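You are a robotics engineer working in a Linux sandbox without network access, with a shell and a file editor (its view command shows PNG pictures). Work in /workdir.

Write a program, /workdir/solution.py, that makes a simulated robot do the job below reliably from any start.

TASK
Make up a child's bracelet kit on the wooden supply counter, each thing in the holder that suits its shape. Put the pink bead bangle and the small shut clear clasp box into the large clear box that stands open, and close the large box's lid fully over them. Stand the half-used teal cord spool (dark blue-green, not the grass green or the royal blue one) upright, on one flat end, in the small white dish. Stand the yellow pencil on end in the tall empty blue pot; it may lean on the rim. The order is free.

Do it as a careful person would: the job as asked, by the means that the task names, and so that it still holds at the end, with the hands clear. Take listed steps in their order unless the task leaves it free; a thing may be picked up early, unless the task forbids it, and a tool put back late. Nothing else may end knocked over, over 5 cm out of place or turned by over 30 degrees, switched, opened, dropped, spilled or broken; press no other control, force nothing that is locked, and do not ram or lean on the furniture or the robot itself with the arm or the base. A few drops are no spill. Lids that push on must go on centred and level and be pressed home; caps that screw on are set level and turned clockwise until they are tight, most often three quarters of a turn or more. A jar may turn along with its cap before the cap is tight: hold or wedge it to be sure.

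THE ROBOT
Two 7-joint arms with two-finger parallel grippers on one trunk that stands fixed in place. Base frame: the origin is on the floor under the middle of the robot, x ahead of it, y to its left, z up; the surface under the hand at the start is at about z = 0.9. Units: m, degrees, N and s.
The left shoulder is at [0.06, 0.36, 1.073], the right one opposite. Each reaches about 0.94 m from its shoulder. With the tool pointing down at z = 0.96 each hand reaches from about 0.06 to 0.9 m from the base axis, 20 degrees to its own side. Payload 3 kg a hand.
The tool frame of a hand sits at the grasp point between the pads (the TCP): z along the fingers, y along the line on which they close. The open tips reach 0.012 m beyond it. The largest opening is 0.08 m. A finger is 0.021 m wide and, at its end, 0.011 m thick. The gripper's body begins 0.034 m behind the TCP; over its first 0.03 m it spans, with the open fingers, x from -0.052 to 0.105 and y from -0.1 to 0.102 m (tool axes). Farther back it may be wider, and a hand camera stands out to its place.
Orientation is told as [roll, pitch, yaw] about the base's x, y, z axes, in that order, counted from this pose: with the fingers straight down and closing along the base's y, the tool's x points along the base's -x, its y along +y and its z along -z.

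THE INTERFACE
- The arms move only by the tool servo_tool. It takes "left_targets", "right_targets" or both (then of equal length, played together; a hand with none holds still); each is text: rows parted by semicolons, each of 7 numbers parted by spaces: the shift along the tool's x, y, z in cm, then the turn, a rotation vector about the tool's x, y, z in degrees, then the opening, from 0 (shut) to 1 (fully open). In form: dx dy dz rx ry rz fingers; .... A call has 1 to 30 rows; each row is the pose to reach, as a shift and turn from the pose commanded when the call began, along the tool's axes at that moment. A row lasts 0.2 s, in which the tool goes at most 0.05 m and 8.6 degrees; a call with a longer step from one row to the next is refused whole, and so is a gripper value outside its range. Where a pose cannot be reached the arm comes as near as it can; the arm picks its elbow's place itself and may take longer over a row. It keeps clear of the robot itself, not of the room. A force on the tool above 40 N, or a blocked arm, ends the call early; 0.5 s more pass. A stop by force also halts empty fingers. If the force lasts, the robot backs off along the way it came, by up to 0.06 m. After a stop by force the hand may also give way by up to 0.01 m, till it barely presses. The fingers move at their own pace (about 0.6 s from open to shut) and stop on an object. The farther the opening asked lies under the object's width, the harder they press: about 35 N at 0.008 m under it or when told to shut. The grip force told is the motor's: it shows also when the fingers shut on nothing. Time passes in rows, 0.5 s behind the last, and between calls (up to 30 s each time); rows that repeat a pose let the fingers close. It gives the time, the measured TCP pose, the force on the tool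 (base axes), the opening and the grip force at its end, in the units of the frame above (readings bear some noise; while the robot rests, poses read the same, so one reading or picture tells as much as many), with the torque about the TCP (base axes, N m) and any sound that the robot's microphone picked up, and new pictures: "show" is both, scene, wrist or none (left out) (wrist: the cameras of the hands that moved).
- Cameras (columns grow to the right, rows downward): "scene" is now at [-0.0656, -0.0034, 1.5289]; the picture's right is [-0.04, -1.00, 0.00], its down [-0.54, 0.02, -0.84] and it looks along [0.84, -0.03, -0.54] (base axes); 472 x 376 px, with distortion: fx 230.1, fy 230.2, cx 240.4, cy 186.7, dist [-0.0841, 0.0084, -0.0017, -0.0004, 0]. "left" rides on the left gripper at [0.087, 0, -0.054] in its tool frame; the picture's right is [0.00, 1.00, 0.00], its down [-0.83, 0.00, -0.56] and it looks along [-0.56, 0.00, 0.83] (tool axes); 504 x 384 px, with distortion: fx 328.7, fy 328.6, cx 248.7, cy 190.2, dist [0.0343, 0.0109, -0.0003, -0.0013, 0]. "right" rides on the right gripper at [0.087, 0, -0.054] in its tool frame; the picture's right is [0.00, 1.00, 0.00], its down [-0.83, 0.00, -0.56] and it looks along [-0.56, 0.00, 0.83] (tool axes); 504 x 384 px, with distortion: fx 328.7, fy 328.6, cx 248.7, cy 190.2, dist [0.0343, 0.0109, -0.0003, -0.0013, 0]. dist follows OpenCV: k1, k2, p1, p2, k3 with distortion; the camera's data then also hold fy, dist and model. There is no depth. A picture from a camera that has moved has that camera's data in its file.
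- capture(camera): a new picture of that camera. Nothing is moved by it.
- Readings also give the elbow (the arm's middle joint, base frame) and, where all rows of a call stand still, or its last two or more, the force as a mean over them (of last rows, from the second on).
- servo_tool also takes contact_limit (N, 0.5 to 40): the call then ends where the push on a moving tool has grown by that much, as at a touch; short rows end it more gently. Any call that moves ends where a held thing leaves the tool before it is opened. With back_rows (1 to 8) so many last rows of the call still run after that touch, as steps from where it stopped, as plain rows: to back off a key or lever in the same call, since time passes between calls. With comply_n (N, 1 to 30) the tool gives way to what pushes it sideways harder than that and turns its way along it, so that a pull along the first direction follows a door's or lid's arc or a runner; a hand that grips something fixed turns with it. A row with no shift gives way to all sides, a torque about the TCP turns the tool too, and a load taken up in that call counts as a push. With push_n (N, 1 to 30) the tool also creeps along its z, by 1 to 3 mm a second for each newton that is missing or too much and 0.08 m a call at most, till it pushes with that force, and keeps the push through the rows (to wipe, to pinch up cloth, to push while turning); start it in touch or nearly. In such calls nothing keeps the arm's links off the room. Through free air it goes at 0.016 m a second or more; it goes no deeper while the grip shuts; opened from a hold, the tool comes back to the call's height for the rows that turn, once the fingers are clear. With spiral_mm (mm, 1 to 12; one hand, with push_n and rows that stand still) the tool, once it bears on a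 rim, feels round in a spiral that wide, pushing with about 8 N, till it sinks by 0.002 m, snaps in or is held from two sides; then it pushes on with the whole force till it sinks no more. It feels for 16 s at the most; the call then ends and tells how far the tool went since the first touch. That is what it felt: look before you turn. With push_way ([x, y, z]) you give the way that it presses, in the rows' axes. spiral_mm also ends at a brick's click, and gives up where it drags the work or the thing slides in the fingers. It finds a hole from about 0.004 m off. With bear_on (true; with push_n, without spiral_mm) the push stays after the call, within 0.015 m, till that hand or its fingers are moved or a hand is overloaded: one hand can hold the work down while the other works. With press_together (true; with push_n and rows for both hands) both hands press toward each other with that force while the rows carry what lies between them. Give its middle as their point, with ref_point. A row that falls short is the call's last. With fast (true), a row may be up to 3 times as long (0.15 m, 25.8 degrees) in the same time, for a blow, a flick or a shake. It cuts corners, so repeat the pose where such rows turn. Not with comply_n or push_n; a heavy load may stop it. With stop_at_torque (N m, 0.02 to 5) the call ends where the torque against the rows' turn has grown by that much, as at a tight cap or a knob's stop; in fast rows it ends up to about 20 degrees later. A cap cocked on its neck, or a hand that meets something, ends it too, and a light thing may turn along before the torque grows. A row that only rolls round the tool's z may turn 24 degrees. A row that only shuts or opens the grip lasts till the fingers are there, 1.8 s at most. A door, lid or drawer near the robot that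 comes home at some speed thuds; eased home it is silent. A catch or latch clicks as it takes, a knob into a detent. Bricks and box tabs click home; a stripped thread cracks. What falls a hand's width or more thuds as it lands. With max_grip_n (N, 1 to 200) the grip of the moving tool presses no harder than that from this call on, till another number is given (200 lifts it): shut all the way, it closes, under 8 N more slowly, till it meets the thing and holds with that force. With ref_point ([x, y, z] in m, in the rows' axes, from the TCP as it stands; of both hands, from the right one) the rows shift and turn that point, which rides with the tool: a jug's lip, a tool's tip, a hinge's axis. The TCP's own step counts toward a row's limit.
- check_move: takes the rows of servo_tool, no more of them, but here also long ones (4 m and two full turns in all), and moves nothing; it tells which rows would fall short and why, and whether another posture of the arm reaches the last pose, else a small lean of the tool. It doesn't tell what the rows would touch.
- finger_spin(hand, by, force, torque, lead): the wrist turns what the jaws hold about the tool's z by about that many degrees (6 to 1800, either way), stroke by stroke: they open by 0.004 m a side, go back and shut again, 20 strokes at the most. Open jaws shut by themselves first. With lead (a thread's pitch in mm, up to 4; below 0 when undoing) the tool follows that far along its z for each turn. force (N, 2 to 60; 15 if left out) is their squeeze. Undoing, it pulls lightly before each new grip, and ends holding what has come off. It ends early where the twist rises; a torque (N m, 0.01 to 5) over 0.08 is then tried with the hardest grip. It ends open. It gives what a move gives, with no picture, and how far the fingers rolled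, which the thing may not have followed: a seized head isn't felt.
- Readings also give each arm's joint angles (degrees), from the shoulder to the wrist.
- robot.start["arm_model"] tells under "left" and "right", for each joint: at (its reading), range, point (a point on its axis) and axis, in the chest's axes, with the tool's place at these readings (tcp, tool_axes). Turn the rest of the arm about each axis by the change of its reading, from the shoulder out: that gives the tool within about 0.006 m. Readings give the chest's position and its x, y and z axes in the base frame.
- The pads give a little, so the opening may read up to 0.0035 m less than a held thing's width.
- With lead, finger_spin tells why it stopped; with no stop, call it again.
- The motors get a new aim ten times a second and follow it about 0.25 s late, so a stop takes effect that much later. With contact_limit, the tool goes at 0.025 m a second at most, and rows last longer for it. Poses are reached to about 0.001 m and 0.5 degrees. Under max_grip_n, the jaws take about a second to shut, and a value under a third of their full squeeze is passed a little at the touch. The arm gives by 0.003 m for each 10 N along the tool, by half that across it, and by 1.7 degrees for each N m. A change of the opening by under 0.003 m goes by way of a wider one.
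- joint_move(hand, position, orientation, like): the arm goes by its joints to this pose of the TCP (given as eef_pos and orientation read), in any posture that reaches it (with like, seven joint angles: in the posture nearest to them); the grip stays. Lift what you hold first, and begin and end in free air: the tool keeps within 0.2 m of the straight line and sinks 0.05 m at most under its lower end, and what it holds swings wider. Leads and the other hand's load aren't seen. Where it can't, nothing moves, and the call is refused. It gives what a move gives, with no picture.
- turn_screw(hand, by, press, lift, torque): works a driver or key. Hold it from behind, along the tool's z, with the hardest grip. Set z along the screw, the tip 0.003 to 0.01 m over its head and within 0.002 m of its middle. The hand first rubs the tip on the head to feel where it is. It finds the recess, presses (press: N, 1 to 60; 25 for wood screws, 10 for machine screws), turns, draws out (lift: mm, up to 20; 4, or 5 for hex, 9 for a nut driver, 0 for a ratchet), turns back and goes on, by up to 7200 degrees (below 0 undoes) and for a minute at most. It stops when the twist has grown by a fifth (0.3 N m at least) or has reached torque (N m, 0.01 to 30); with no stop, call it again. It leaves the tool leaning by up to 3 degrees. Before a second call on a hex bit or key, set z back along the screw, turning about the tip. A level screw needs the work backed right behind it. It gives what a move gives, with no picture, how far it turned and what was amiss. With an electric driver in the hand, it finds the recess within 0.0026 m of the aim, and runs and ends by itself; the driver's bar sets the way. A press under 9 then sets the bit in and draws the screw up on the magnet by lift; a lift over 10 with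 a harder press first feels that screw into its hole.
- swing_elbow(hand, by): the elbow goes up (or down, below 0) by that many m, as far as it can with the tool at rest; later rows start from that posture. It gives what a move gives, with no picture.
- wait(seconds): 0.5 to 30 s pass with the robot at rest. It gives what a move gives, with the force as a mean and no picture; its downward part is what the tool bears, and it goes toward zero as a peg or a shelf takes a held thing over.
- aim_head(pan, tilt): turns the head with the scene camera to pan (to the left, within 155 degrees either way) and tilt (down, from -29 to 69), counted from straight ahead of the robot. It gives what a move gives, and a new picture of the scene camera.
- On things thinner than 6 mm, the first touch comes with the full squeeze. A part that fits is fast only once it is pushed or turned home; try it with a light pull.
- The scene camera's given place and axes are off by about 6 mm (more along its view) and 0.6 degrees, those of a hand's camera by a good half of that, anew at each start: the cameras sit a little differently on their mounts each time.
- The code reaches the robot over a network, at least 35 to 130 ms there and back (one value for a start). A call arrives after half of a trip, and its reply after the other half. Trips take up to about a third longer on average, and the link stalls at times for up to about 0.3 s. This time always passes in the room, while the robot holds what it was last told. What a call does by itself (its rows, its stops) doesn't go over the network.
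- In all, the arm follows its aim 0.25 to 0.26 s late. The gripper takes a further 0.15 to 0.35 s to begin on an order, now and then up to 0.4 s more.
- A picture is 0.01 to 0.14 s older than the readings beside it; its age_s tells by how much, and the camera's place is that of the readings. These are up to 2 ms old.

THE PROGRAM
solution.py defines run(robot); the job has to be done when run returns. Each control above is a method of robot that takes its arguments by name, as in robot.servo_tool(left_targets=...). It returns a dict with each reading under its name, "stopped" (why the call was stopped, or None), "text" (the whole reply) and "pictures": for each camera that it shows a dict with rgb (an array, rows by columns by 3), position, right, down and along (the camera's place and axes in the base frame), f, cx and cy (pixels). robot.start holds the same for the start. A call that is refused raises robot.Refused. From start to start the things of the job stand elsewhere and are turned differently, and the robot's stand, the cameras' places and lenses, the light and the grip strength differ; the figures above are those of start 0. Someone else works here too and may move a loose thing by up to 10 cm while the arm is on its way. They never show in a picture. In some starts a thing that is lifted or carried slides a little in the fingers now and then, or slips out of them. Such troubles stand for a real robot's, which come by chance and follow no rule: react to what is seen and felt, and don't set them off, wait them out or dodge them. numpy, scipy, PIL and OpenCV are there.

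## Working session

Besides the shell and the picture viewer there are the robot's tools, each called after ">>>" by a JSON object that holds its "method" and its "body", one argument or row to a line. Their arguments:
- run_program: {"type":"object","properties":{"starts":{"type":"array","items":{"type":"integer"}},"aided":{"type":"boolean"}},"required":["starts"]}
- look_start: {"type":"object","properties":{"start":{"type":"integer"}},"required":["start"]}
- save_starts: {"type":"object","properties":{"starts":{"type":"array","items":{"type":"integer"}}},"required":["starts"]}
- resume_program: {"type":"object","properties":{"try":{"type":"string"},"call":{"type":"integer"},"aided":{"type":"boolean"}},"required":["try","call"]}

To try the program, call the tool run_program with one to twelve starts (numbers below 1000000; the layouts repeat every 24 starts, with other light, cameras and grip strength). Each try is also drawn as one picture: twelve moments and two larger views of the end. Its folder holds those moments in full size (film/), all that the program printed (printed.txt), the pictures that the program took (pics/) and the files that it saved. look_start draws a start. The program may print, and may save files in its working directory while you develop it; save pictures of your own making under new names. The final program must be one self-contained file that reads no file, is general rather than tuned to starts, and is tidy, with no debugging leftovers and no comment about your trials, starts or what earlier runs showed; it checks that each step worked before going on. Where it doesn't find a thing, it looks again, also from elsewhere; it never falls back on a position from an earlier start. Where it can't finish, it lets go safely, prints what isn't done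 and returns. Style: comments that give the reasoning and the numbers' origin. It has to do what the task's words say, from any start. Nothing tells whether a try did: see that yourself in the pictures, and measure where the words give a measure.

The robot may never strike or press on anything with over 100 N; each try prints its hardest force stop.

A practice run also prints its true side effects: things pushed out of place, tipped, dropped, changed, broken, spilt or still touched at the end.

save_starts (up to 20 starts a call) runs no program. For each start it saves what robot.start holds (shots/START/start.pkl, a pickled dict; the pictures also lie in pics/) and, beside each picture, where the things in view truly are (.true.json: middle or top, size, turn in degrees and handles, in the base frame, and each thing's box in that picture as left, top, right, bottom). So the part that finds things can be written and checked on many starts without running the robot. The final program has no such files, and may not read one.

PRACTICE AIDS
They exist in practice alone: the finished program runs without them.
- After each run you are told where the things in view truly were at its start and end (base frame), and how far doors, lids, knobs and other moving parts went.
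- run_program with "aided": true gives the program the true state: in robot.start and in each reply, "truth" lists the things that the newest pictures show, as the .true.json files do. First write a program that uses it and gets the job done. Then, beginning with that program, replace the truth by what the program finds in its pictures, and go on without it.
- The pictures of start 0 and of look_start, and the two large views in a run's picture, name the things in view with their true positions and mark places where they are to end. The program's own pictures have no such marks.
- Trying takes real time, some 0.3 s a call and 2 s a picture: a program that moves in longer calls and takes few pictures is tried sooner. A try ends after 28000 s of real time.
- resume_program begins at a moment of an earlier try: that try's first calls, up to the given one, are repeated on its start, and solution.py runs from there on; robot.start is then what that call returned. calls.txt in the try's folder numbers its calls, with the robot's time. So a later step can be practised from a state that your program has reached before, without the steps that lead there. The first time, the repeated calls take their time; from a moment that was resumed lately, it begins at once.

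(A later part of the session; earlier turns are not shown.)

>>> {"method": "run_program", "body": {
  "starts": [1213,1214,1215,1216,1217,1218,1219,1220,1221,1222,1223,1224]
}}

```text
start 1213: the program ran to its end; ended at 290 s after 133 calls; force stops 0; side effects: none; picture: runs/043_start1213/film.png
truly, at the start (base frame, m): bead bangle middle [0.51, -0.146, 0.904], turned 75.0 degrees; card box middle [0.738, -0.177, 0.918], turned -84.0 degrees; clasp box middle [0.571, -0.33, 0.904], turned -46.0 degrees; card box lid middle [0.806, -0.17, 0.991], turned to 100.1 degrees (shut 0.0, open 170.0); half-used cord spool middle [0.669, 0.102, 0.923], turned 169.0 degrees; sorting dish middle [0.528, 0.136, 0.916], turned -151.0 degrees; pencil middle [0.523, 0.298, 0.904], turned -101.0 degrees; spare tool pot middle [0.698, 0.252, 0.955], turned -68.0 degrees; spray bottle trigger middle [0.864, -0.304, 1.125], turned to -0.0 degrees (shut 0.0, open 20.0); clasp box lid middle [0.571, -0.33, 0.912], turned to -0.0 degrees (shut 0.0, open 170.0); lobster clasp middle [0.58, -0.355, 0.903], turned -38.0 degrees; lobster clasp middle [0.587, -0.347, 0.903], turned 126.0 degrees; bead jar lid middle [0.85, 0.21, 0.994], turned -90.0 degrees; lobster clasp middle [0.596, -0.339, 0.903], turned -59.0 degrees; spray bottle middle [0.87, -0.34, 1.035], turned -80.0 degrees; bead jar middle [0.85, 0.21, 0.949], turned -90.0 degrees
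truly, at the end (base frame, m): bead bangle middle [0.73, -0.21, 0.906], turned 111.0 degrees; card box middle [0.738, -0.177, 0.918], turned -84.0 degrees; clasp box middle [0.725, -0.132, 0.906], turned 6.0 degrees; card box lid middle [0.738, -0.177, 0.939], turned to -0.0 degrees (shut 0.0, open 170.0); half-used cord spool middle [0.523, 0.129, 0.927], turned 176.0 degrees; sorting dish middle [0.526, 0.133, 0.916], turned -152.0 degrees; pencil middle [0.733, 0.283, 0.988], turned -136.0 degrees; spare tool pot middle [0.698, 0.252, 0.955], turned -68.0 degrees
truly, parts that move: card box lid turns from 0 (shut) to 170 (open) degrees: 100.1 at the start, -0 to 100.2 on the way, -0 at the end; spray bottle trigger turns from 0 (shut) to 20 (open) degrees: -0 at the start, -0 to -0 on the way, -0 at the end; clasp box lid turns from 0 (shut) to 170 (open) degrees: -0 at the start, -0 to -0 on the way, -0 at the end; top supply unit drawer slides from 0 (shut) to 475 (open) mm: 0 at the start, 0 to 0 on the way, 0 at the end; second supply unit drawer slides from 0 (shut) to 475 (open) mm: 0 at the start, 0 to 0 on the way, 0 at the end; dial turns from 0 (shut) to 355 (open) degrees: 0 at the start, 0 to 0 on the way, 0 at the end
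The kit is made up.

start 1214: the program ran to its end; ended at 360 s after 143 calls; force stops 0; side effects: none; picture: runs/043_start1214/film.png
truly, at the start (base frame, m): bead bangle middle [0.693, -0.423, 0.904], turned 10.0 degrees; card box middle [0.627, -0.069, 0.918], turned -178.0 degrees; clasp box middle [0.602, -0.33, 0.904], turned -97.0 degrees; card box lid middle [0.63, -0.138, 0.991], turned to 100.1 degrees (shut 0.0, open 170.0); half-used cord spool middle [0.714, 0.15, 0.923], turned -32.0 degrees; sorting dish middle [0.807, 0.028, 0.916], turned -1.0 degrees; pencil middle [0.524, 0.171, 0.904], turned -78.0 degrees; spare tool pot middle [0.733, 0.335, 0.955], turned 18.0 degrees; clasp box lid middle [0.601, -0.33, 0.912], turned to -0.0 degrees (shut 0.0, open 170.0)
truly, at the end (base frame, m): bead bangle middle [0.594, -0.06, 0.906], turned -74.0 degrees; card box middle [0.627, -0.069, 0.918], turned -178.0 degrees; clasp box middle [0.672, -0.062, 0.906], turned -88.0 degrees; card box lid middle [0.627, -0.069, 0.939], turned to -0.0 degrees (shut 0.0, open 170.0); half-used cord spool middle [0.8, 0.029, 0.927], turned -61.0 degrees; sorting dish middle [0.805, 0.029, 0.916], turned -1.0 degrees; pencil middle [0.687, 0.335, 0.988], turned 178.0 degrees; spare tool pot middle [0.733, 0.335, 0.955], turned 18.0 degrees
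truly, parts that move: card box lid turns from 0 (shut) to 170 (open) degrees: 100.1 at the start, -0 to 100.2 on the way, -0 at the end; clasp box lid turns from 0 (shut) to 170 (open) degrees: -0 at the start, -0 to -0 on the way, -0 at the end; spray bottle trigger turns from 0 (shut) to 20 (open) degrees: -0 at the start, -0 to -0 on the way, -0 at the end; top supply unit drawer slides from 0 (shut) to 475 (open) mm: 0 at the start, 0 to 0 on the way, 0 at the end; second supply unit drawer slides from 0 (shut) to 475 (open) mm: 0 at the start, 0 to 0 on the way, 0 at the end; dial turns from 0 (shut) to 355 (open) degrees: 0 at the start, 0 to 0 on the way, 0 at the end
The kit is made up.

start 1215: the program ran to its end; ended at 313 s after 140 calls; force stops 0; side effects: none; picture: runs/043_start1215/film.png
truly, at the start (base frame, m): bead bangle middle [0.512, -0.414, 0.904], turned 53.0 degrees; card box middle [0.648, -0.232, 0.918], turned -131.0 degrees; clasp box middle [0.802, -0.538, 0.904], turned 29.0 degrees; card box lid middle [0.7, -0.277, 0.991], turned to 100.1 degrees (shut 0.0, open 170.0); half-used cord spool middle [0.622, -0.013, 0.923], turned 6.0 degrees; sorting dish middle [0.896, -0.007, 0.916], turned -101.0 degrees; pencil middle [0.533, 0.013, 0.904], turned 102.0 degrees; spare tool pot middle [0.723, 0.239, 0.955], turned -176.0 degrees; spray bottle trigger middle [0.864, -0.354, 1.125], turned to -0.0 degrees (shut 0.0, open 20.0)
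truly, at the end (base frame, m): bead bangle middle [0.619, -0.25, 0.906], turned 94.0 degrees; card box middle [0.648, -0.232, 0.918], turned -131.0 degrees; clasp box middle [0.67, -0.192, 0.906], turned -41.0 degrees; card box lid middle [0.648, -0.232, 0.939], turned to -0.0 degrees (shut 0.0, open 170.0); half-used cord spool middle [0.897, -0.008, 0.927], turned 63.0 degrees; sorting dish middle [0.896, -0.007, 0.916], turned -101.0 degrees; pencil middle [0.677, 0.241, 0.988], turned -178.0 degrees; spare tool pot middle [0.723, 0.239, 0.955], turned -176.0 degrees
truly, parts that move: card box lid turns from 0 (shut) to 170 (open) degrees: 100.1 at the start, -0 to 100.2 on the way, -0 at the end; spray bottle trigger turns from 0 (shut) to 20 (open) degrees: -0 at the start, -0 to -0 on the way, -0 at the end; clasp box lid turns from 0 (shut) to 170 (open) degrees: -0 at the start, -0 to -0 on the way, -0 at the end; top supply unit drawer slides from 0 (shut) to 475 (open) mm: 0 at the start, 0 to 0 on the way, 0 at the end; supply cupboard door turns from 0 (shut) to 108 (open) degrees: 0 at the start, 0 to 0 on the way, 0 at the end; second supply unit drawer slides from 0 (shut) to 475 (open) mm: 0 at the start, 0 to 0 on the way, 0 at the end
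The kit is made up.

start 1216: the program ran to its end; ended at 349 s after 146 calls; force stops 0; side effects: none; picture: runs/043_start1216/film.png
truly, at the start (base frame, m): bead bangle middle [0.577, -0.389, 0.904], turned 52.0 degrees; card box middle [0.587, -0.09, 0.918], turned -7.0 degrees; clasp box middle [0.796, -0.346, 0.904], turned 119.0 degrees; card box lid middle [0.595, -0.022, 0.991], turned to 100.1 degrees (shut 0.0, open 170.0); half-used cord spool middle [0.843, 0.126, 0.923], turned 4.0 degrees; sorting dish middle [0.798, -0.078, 0.916], turned -60.0 degrees; pencil middle [0.55, 0.096, 0.904], turned 111.0 degrees; spare tool pot middle [0.619, 0.292, 0.955], turned -153.0 degrees; bead jar lid middle [0.9, 0.21, 0.994], turned -90.0 degrees; bead jar middle [0.9, 0.21, 0.949], turned -90.0 degrees
truly, at the end (base frame, m): bead bangle middle [0.553, -0.096, 0.906], turned 44.0 degrees; card box middle [0.587, -0.09, 0.918], turned -7.0 degrees; clasp box middle [0.63, -0.105, 0.906], turned -97.0 degrees; card box lid middle [0.587, -0.09, 0.939], turned to -0.0 degrees (shut 0.0, open 170.0); half-used cord spool middle [0.799, -0.077, 0.927], turned -26.0 degrees; sorting dish middle [0.798, -0.078, 0.916], turned -60.0 degrees; pencil middle [0.585, 0.259, 0.989], turned -130.0 degrees; spare tool pot middle [0.619, 0.292, 0.955], turned -153.0 degrees
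truly, parts that move: card box lid turns from 0 (shut) to 170 (open) degrees: 100.1 at the start, -0 to 100.2 on the way, -0 at the end; spray bottle trigger turns from 0 (shut) to 20 (open) degrees: -0 at the start, -0 to -0 on the way, -0 at the end; clasp box lid turns from 0 (shut) to 170 (open) degrees: -0 at the start, -0 to -0 on the way, -0 at the end; top supply unit drawer slides from 0 (shut) to 475 (open) mm: 0 at the start, 0 to 0 on the way, 0 at the end; second supply unit drawer slides from 0 (shut) to 475 (open) mm: 0 at the start, 0 to 0 on the way, 0 at the end; supply cupboard door turns from 0 (shut) to 108 (open) degrees: 0 at the start, 0 to 0 on the way, 0 at the end
The kit is made up.

start 1217: the program ran to its end; ended at 306 s after 134 calls; force stops 0; side effects: none; picture: runs/043_start1217/film.png
truly, at the start (base frame, m): bead bangle middle [0.582, -0.201, 0.904], turned 150.0 degrees; card box middle [0.522, 0.017, 0.918], turned -15.0 degrees; clasp box middle [0.535, -0.346, 0.904], turned -147.0 degrees; card box lid middle [0.54, 0.083, 0.991], turned to 100.1 degrees (shut 0.0, open 170.0); half-used cord spool middle [0.716, 0.098, 0.923], turned -34.0 degrees; sorting dish middle [0.845, -0.018, 0.916], turned 74.0 degrees; pencil middle [0.472, 0.235, 0.904], turned 108.0 degrees; spare tool pot middle [0.641, 0.379, 0.955], turned -26.0 degrees; spray bottle trigger middle [0.814, -0.254, 1.125], turned to -0.0 degrees (shut 0.0, open 20.0); spray bottle middle [0.82, -0.29, 1.035], turned -80.0 degrees; clasp box lid middle [0.535, -0.346, 0.912], turned to -0.0 degrees (shut 0.0, open 170.0); bead jar lid middle [0.8, 0.26, 0.994], turned -90.0 degrees; bead jar middle [0.8, 0.26, 0.949], turned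 -90.0 degrees
truly, at the end (base frame, m): bead bangle middle [0.489, 0.017, 0.906], turned 162.0 degrees; card box middle [0.522, 0.016, 0.918], turned -15.0 degrees; clasp box middle [0.566, -0.004, 0.906], turned -105.0 degrees; card box lid middle [0.522, 0.016, 0.939], turned to -0.0 degrees (shut 0.0, open 170.0); half-used cord spool middle [0.846, -0.018, 0.927], turned -19.0 degrees; sorting dish middle [0.845, -0.018, 0.916], turned 74.0 degrees; pencil middle [0.596, 0.381, 0.987], turned -3.0 degrees; spare tool pot middle [0.641, 0.379, 0.955], turned -26.0 degrees; microfibre cloth middle [0.557, -0.532, 0.903]
truly, parts that move: card box lid turns from 0 (shut) to 170 (open) degrees: 100.1 at the start, -0 to 100.2 on the way, -0 at the end; spray bottle trigger turns from 0 (shut) to 20 (open) degrees: -0 at the start, -0 to -0 on the way, -0 at the end; clasp box lid turns from 0 (shut) to 170 (open) degrees: -0 at the start, -0 to -0 on the way, -0 at the end; top supply unit drawer slides from 0 (shut) to 475 (open) mm: 0 at the start, 0 to 0 on the way, 0 at the end; second supply unit drawer slides from 0 (shut) to 475 (open) mm: 0 at the start, 0 to 0 on the way, 0 at the end; dial turns from 0 (shut) to 355 (open) degrees: 0 at the start, 0 to 0 on the way, 0 at the end
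The kit is made up.

start 1218: the program ran to its end; ended at 336 s after 148 calls; force stops 0; side effects: none; picture: runs/043_start1218/film.png
truly, at the start (base frame, m): bead bangle middle [0.701, -0.327, 0.904], turned -73.0 degrees; card box middle [0.564, -0.16, 0.918], turned -110.0 degrees; clasp box middle [0.746, -0.126, 0.904], turned 170.0 degrees; card box lid middle [0.628, -0.184, 0.991], turned to 100.1 degrees (shut 0.0, open 170.0); half-used cord spool middle [0.544, 0.009, 0.923], turned 117.0 degrees; sorting dish middle [0.725, 0.053, 0.916], turned 144.0 degrees; pencil middle [0.513, 0.361, 0.904], turned 83.0 degrees; spare tool pot middle [0.643, 0.288, 0.955], turned 15.0 degrees; spray bottle trigger middle [0.864, -0.254, 1.125], turned to -0.0 degrees (shut 0.0, open 20.0)
truly, at the end (base frame, m): bead bangle middle [0.543, -0.187, 0.906], turned -95.0 degrees; card box middle [0.564, -0.16, 0.918], turned -110.0 degrees; clasp box middle [0.573, -0.115, 0.906], turned -20.0 degrees; card box lid middle [0.564, -0.16, 0.939], turned to -0.0 degrees (shut 0.0, open 170.0); half-used cord spool middle [0.726, 0.052, 0.927], turned 114.0 degrees; sorting dish middle [0.725, 0.053, 0.916], turned 144.0 degrees; pencil middle [0.678, 0.319, 0.988], turned 50.0 degrees; spare tool pot middle [0.643, 0.288, 0.955], turned 15.0 degrees
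truly, parts that move: card box lid turns from 0 (shut) to 170 (open) degrees: 100.1 at the start, -0 to 100.2 on the way, -0 at the end; spray bottle trigger turns from 0 (shut) to 20 (open) degrees: -0 at the start, -0 to -0 on the way, -0 at the end; clasp box lid turns from 0 (shut) to 170 (open) degrees: -0 at the start, -0 to -0 on the way, -0 at the end; top supply unit drawer slides from 0 (shut) to 475 (open) mm: 0 at the start, 0 to 0 on the way, 0 at the end; second supply unit drawer slides from 0 (shut) to 475 (open) mm: 0 at the start, 0 to 0 on the way, 0 at the end; dial turns from 0 (shut) to 355 (open) degrees: 0 at the start, 0 to 0 on the way, 0 at the end
The kit is made up.

start 1219: the program ran to its end; ended at 320 s after 136 calls; force stops 0; side effects: none; picture: runs/043_start1219/film.png
truly, at the start (base frame, m): bead bangle middle [0.542, -0.468, 0.904], turned -67.0 degrees; card box middle [0.574, -0.262, 0.918], turned -109.0 degrees; clasp box middle [0.721, -0.368, 0.904], turned -178.0 degrees; card box lid middle [0.639, -0.285, 0.991], turned to 100.1 degrees (shut 0.0, open 170.0); half-used cord spool middle [0.824, 0.072, 0.923], turned -63.0 degrees; sorting dish middle [0.721, -0.088, 0.916], turned 54.0 degrees; pencil middle [0.495, 0.104, 0.904], turned -97.0 degrees; spare tool pot middle [0.605, 0.25, 0.955], turned 88.0 degrees; spray bottle trigger middle [0.864, -0.354, 1.125], turned to -0.0 degrees (shut 0.0, open 20.0); clasp box lid middle [0.721, -0.367, 0.912], turned to -0.0 degrees (shut 0.0, open 170.0); spray bottle middle [0.87, -0.39, 1.035], turned -80.0 degrees
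truly, at the end (base frame, m): bead bangle middle [0.555, -0.287, 0.906], turned -4.0 degrees; card box middle [0.574, -0.262, 0.918], turned -109.0 degrees; clasp box middle [0.582, -0.214, 0.906], turned -19.0 degrees; card box lid middle [0.574, -0.262, 0.939], turned to -0.0 degrees (shut 0.0, open 170.0); half-used cord spool middle [0.713, -0.091, 0.927], turned -84.0 degrees; sorting dish middle [0.719, -0.089, 0.916], turned 55.0 degrees; pencil middle [0.559, 0.251, 0.988], turned 180.0 degrees; spare tool pot middle [0.605, 0.25, 0.955], turned 88.0 degrees
truly, parts that move: card box lid turns from 0 (shut) to 170 (open) degrees: 100.1 at the start, -0 to 100.2 on the way, -0 at the end; spray bottle trigger turns from 0 (shut) to 20 (open) degrees: -0 at the start, -0 to -0 on the way, -0 at the end; clasp box lid turns from 0 (shut) to 170 (open) degrees: -0 at the start, -0 to -0 on the way, -0 at the end; top supply unit drawer slides from 0 (shut) to 475 (open) mm: 0 at the start, 0 to 0 on the way, 0 at the end; supply cupboard door turns from 0 (shut) to 108 (open) degrees: 0 at the start, 0 to 0 on the way, 0 at the end; second supply unit drawer slides from 0 (shut) to 475 (open) mm: 0 at the start, 0 to 0 on the way, 0 at the end
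The kit is made up.

start 1220: the program ran to its end; ended at 359 s after 156 calls; force stops 0; side effects: none; picture: runs/043_start1220/film.png
truly, at the start (base frame, m): bead bangle middle [0.503, -0.242, 0.904], turned -96.0 degrees; card box middle [0.524, -0.046, 0.918], turned 47.0 degrees; clasp box middle [0.734, -0.369, 0.904], turned -72.0 degrees; card box lid middle [0.474, 0.0, 0.991], turned to 100.1 degrees (shut 0.0, open 170.0); half-used cord spool middle [0.665, 0.072, 0.923], turned 95.0 degrees; sorting dish middle [0.725, -0.039, 0.916], turned 115.0 degrees; pencil middle [0.456, 0.18, 0.904], turned -90.0 degrees; spare tool pot middle [0.531, 0.368, 0.955], turned -154.0 degrees; spray bottle trigger middle [0.814, -0.254, 1.125], turned to -0.0 degrees (shut 0.0, open 20.0); bead jar lid middle [0.8, 0.26, 0.994], turned -90.0 degrees; spray bottle middle [0.82, -0.29, 1.035], turned -80.0 degrees; bead jar middle [0.8, 0.26, 0.949], turned -90.0 degrees; clasp box lid middle [0.733, -0.369, 0.912], turned to -0.0 degrees (shut 0.0, open 170.0); lobster clasp middle [0.73, -0.396, 0.903], turned -63.0 degrees; lobster clasp middle [0.74, -0.391, 0.903], turned 99.0 degrees; lobster clasp middle [0.752, -0.388, 0.903], turned -86.0 degrees
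truly, at the end (base frame, m): bead bangle middle [0.51, -0.075, 0.906], turned -100.0 degrees; card box middle [0.524, -0.047, 0.918], turned 47.0 degrees; clasp box middle [0.563, -0.017, 0.906], turned -43.0 degrees; card box lid middle [0.524, -0.047, 0.939], turned to -0.0 degrees (shut 0.0, open 170.0); half-used cord spool middle [0.725, -0.039, 0.927], turned 100.0 degrees; sorting dish middle [0.725, -0.039, 0.916], turned 115.0 degrees; pencil middle [0.483, 0.369, 0.988], turned 179.0 degrees; spare tool pot middle [0.531, 0.368, 0.955], turned -154.0 degrees; microfibre cloth middle [0.557, -0.532, 0.903]
truly, parts that move: card box lid turns from 0 (shut) to 170 (open) degrees: 100.1 at the start, -0 to 100.2 on the way, -0 at the end; spray bottle trigger turns from 0 (shut) to 20 (open) degrees: -0 at the start, -0 to -0 on the way, -0 at the end; clasp box lid turns from 0 (shut) to 170 (open) degrees: -0 at the start, -0 to -0 on the way, -0 at the end; top supply unit drawer slides from 0 (shut) to 475 (open) mm: 0 at the start, 0 to 0 on the way, 0 at the end; second supply unit drawer slides from 0 (shut) to 475 (open) mm: 0 at the start, 0 to 0 on the way, 0 at the end
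The kit is made up.

start 1221: the program ran to its end; ended at 319 s after 137 calls; force stops 0; side effects: none; picture: runs/043_start1221/film.png
truly, at the start (base frame, m): bead bangle middle [0.514, -0.272, 0.904], turned 49.0 degrees; card box middle [0.72, -0.118, 0.918], turned 98.0 degrees; clasp box middle [0.641, -0.295, 0.904], turned -24.0 degrees; card box lid middle [0.652, -0.128, 0.991], turned to 100.1 degrees (shut 0.0, open 170.0); half-used cord spool middle [0.84, 0.025, 0.923], turned 94.0 degrees; sorting dish middle [0.733, 0.166, 0.916], turned 18.0 degrees; pencil middle [0.533, 0.049, 0.904], turned -55.0 degrees; spare tool pot middle [0.624, 0.319, 0.955], turned -16.0 degrees; clasp box lid middle [0.641, -0.295, 0.912], turned to -0.0 degrees (shut 0.0, open 170.0); bead jar lid middle [0.85, 0.21, 0.994], turned -90.0 degrees; lobster clasp middle [0.667, -0.295, 0.903], turned -37.0 degrees; spray bottle trigger middle [0.864, -0.304, 1.125], turned to -0.0 degrees (shut 0.0, open 20.0); bead jar middle [0.85, 0.21, 0.949], turned -90.0 degrees
truly, at the end (base frame, m): bead bangle middle [0.733, -0.147, 0.906], turned 56.0 degrees; card box middle [0.72, -0.118, 0.918], turned 98.0 degrees; clasp box middle [0.724, -0.069, 0.906], turned 8.0 degrees; card box lid middle [0.72, -0.118, 0.939], turned to -0.0 degrees (shut 0.0, open 170.0); half-used cord spool middle [0.732, 0.167, 0.927], turned 145.0 degrees; sorting dish middle [0.733, 0.166, 0.916], turned 18.0 degrees; pencil middle [0.578, 0.32, 0.988], turned 176.0 degrees; spare tool pot middle [0.624, 0.319, 0.955], turned -16.0 degrees
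truly, parts that move: card box lid turns from 0 (shut) to 170 (open) degrees: 100.1 at the start, -0 to 100.2 on the way, -0 at the end; clasp box lid turns from 0 (shut) to 170 (open) degrees: -0 at the start, -0 to -0 on the way, -0 at the end; spray bottle trigger turns from 0 (shut) to 20 (open) degrees: -0 at the start, -0 to -0 on the way, -0 at the end; top supply unit drawer slides from 0 (shut) to 475 (open) mm: 0 at the start, 0 to 0 on the way, 0 at the end; second supply unit drawer slides from 0 (shut) to 475 (open) mm: 0 at the start, 0 to 0 on the way, 0 at the end
The kit is made up.

start 1222: the program ran to its end; ended at 324 s after 139 calls; force stops 0; side effects: none; picture: runs/043_start1222/film.png
truly, at the start (base frame, m): bead bangle middle [0.63, -0.411, 0.904], turned 66.0 degrees; card box middle [0.659, -0.238, 0.918], turned -53.0 degrees; clasp box middle [0.76, -0.53, 0.904], turned -79.0 degrees; card box lid middle [0.714, -0.197, 0.991], turned to 100.1 degrees (shut 0.0, open 170.0); half-used cord spool middle [0.52, -0.096, 0.923], turned 106.0 degrees; sorting dish middle [0.84, 0.009, 0.916], turned 80.0 degrees; pencil middle [0.518, 0.066, 0.904], turned -105.0 degrees; spare tool pot middle [0.562, 0.281, 0.955], turned -96.0 degrees; spray bottle trigger middle [0.814, -0.304, 1.125], turned to -0.0 degrees (shut 0.0, open 20.0); bead jar lid middle [0.8, 0.21, 0.994], turned -90.0 degrees; bead jar middle [0.8, 0.21, 0.949], turned -90.0 degrees; spray bottle middle [0.82, -0.34, 1.035], turned -80.0 degrees; microfibre cloth middle [0.557, -0.582, 0.903]; bead tub middle [0.825, 0.325, 0.92], turned -90.0 degrees
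truly, at the end (base frame, m): bead bangle middle [0.631, -0.22, 0.906], turned 156.0 degrees; card box middle [0.659, -0.238, 0.918], turned -53.0 degrees; clasp box middle [0.679, -0.281, 0.906], turned -143.0 degrees; card box lid middle [0.659, -0.238, 0.939], turned to -0.0 degrees (shut 0.0, open 170.0); half-used cord spool middle [0.839, 0.008, 0.927], turned 68.0 degrees; sorting dish middle [0.84, 0.009, 0.916], turned 80.0 degrees; pencil middle [0.515, 0.278, 0.988], turned 177.0 degrees; spare tool pot middle [0.562, 0.281, 0.955], turned -96.0 degrees; microfibre cloth middle [0.557, -0.582, 0.903]
truly, parts that move: card box lid turns from 0 (shut) to 170 (open) degrees: 100.1 at the start, -0 to 100.2 on the way, -0 at the end; spray bottle trigger turns from 0 (shut) to 20 (open) degrees: -0 at the start, -0 to -0 on the way, -0 at the end; clasp box lid turns from 0 (shut) to 170 (open) degrees: -0 at the start, -0 to -0 on the way, -0 at the end; top supply unit drawer slides from 0 (shut) to 475 (open) mm: 0 at the start, 0 to 0 on the way, 0 at the end; second supply unit drawer slides from 0 (shut) to 475 (open) mm: 0 at the start, 0 to 0 on the way, 0 at the end
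The kit is made up.

start 1223: the program ran to its end; ended at 323 s after 137 calls; force stops 0; side effects: none; picture: runs/043_start1223/film.png
truly, at the start (base frame, m): bead bangle middle [0.516, -0.321, 0.904], turned -87.0 degrees; card box middle [0.547, -0.15, 0.918], turned -83.0 degrees; clasp box middle [0.747, -0.554, 0.904], turned -79.0 degrees; card box lid middle [0.615, -0.142, 0.991], turned to 100.1 degrees (shut 0.0, open 170.0); half-used cord spool middle [0.777, 0.028, 0.923], turned -152.0 degrees; sorting dish middle [0.804, -0.101, 0.916], turned 67.0 degrees; pencil middle [0.54, 0.014, 0.904], turned -139.0 degrees; spare tool pot middle [0.676, 0.205, 0.955], turned -120.0 degrees; spray bottle trigger middle [0.864, -0.354, 1.125], turned to -0.0 degrees (shut 0.0, open 20.0)
truly, at the end (base frame, m): bead bangle middle [0.539, -0.184, 0.906], turned -116.0 degrees; card box middle [0.546, -0.15, 0.918], turned -83.0 degrees; clasp box middle [0.53, -0.105, 0.906], turned -173.0 degrees; card box lid middle [0.546, -0.15, 0.939], turned to -0.0 degrees (shut 0.0, open 170.0); half-used cord spool middle [0.804, -0.101, 0.927], turned -155.0 degrees; sorting dish middle [0.804, -0.101, 0.916], turned 67.0 degrees; pencil middle [0.709, 0.237, 0.987], turned -135.0 degrees; spare tool pot middle [0.676, 0.205, 0.955], turned -120.0 degrees
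truly, parts that move: card box lid turns from 0 (shut) to 170 (open) degrees: 100.1 at the start, -0 to 100.2 on the way, -0 at the end; spray bottle trigger turns from 0 (shut) to 20 (open) degrees: -0 at the start, -0 to -0 on the way, -0 at the end; clasp box lid turns from 0 (shut) to 170 (open) degrees: -0 at the start, -0 to -0 on the way, -0 at the end; top supply unit drawer slides from 0 (shut) to 475 (open) mm: 0 at the start, 0 to 0 on the way, 0 at the end; second supply unit drawer slides from 0 (shut) to 475 (open) mm: 0 at the start, 0 to 0 on the way, 0 at the end; dial turns from 0 (shut) to 355 (open) degrees: 0 at the start, 0 to 0 on the way, 0 at the end
The kit is made up.

start 1224: the program ran to its end; ended at 326 s after 143 calls; force stops 0; side effects: none; picture: runs/043_start1224/film.png
truly, at the start (base frame, m): bead bangle middle [0.449, -0.299, 0.904], turned 1.0 degrees; card box middle [0.612, -0.178, 0.918], turned -171.0 degrees; clasp box middle [0.49, -0.419, 0.904], turned -37.0 degrees; card box lid middle [0.623, -0.246, 0.991], turned to 100.1 degrees (shut 0.0, open 170.0); half-used cord spool middle [0.613, 0.183, 0.923], turned 7.0 degrees; sorting dish middle [0.768, -0.035, 0.916], turned -143.0 degrees; pencil middle [0.507, 0.142, 0.904], turned 77.0 degrees; spare tool pot middle [0.61, 0.291, 0.955], turned -81.0 degrees; spray bottle trigger middle [0.814, -0.304, 1.125], turned to -0.0 degrees (shut 0.0, open 20.0); clasp box lid middle [0.489, -0.419, 0.912], turned to -0.0 degrees (shut 0.0, open 170.0); lobster clasp middle [0.516, -0.424, 0.903], turned -50.0 degrees; lobster clasp middle [0.508, -0.433, 0.903], turned 135.0 degrees; lobster clasp middle [0.502, -0.443, 0.903], turned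 -28.0 degrees; bead jar lid middle [0.8, 0.21, 0.994], turned -90.0 degrees
truly, at the end (base frame, m): bead bangle middle [0.579, -0.173, 0.906], turned -63.0 degrees; card box middle [0.612, -0.178, 0.918], turned -171.0 degrees; clasp box middle [0.656, -0.16, 0.906], turned -81.0 degrees; card box lid middle [0.612, -0.178, 0.939], turned to -0.0 degrees (shut 0.0, open 170.0); half-used cord spool middle [0.77, -0.034, 0.927], turned -13.0 degrees; sorting dish middle [0.768, -0.035, 0.916], turned -143.0 degrees; pencil middle [0.564, 0.287, 0.987], turned -1.0 degrees; spare tool pot middle [0.61, 0.291, 0.955], turned -81.0 degrees; microfibre cloth middle [0.557, -0.582, 0.903]
truly, parts that move: card box lid turns from 0 (shut) to 170 (open) degrees: 100.1 at the start, -0 to 100.2 on the way, -0 at the end; spray bottle trigger turns from 0 (shut) to 20 (open) degrees: -0 at the start, -0 to -0 on the way, -0 at the end; clasp box lid turns from 0 (shut) to 170 (open) degrees: -0 at the start, -0 to -0 on the way, -0 at the end; top supply unit drawer slides from 0 (shut) to 475 (open) mm: 0 at the start, 0 to 0 on the way, 0 at the end; second supply unit drawer slides from 0 (shut) to 475 (open) mm: 0 at the start, 0 to 0 on the way, 0 at the end; dial turns from 0 (shut) to 355 (open) degrees: 0 at the start, 0 to 0 on the way, 0 at the end
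The kit is made up.
```

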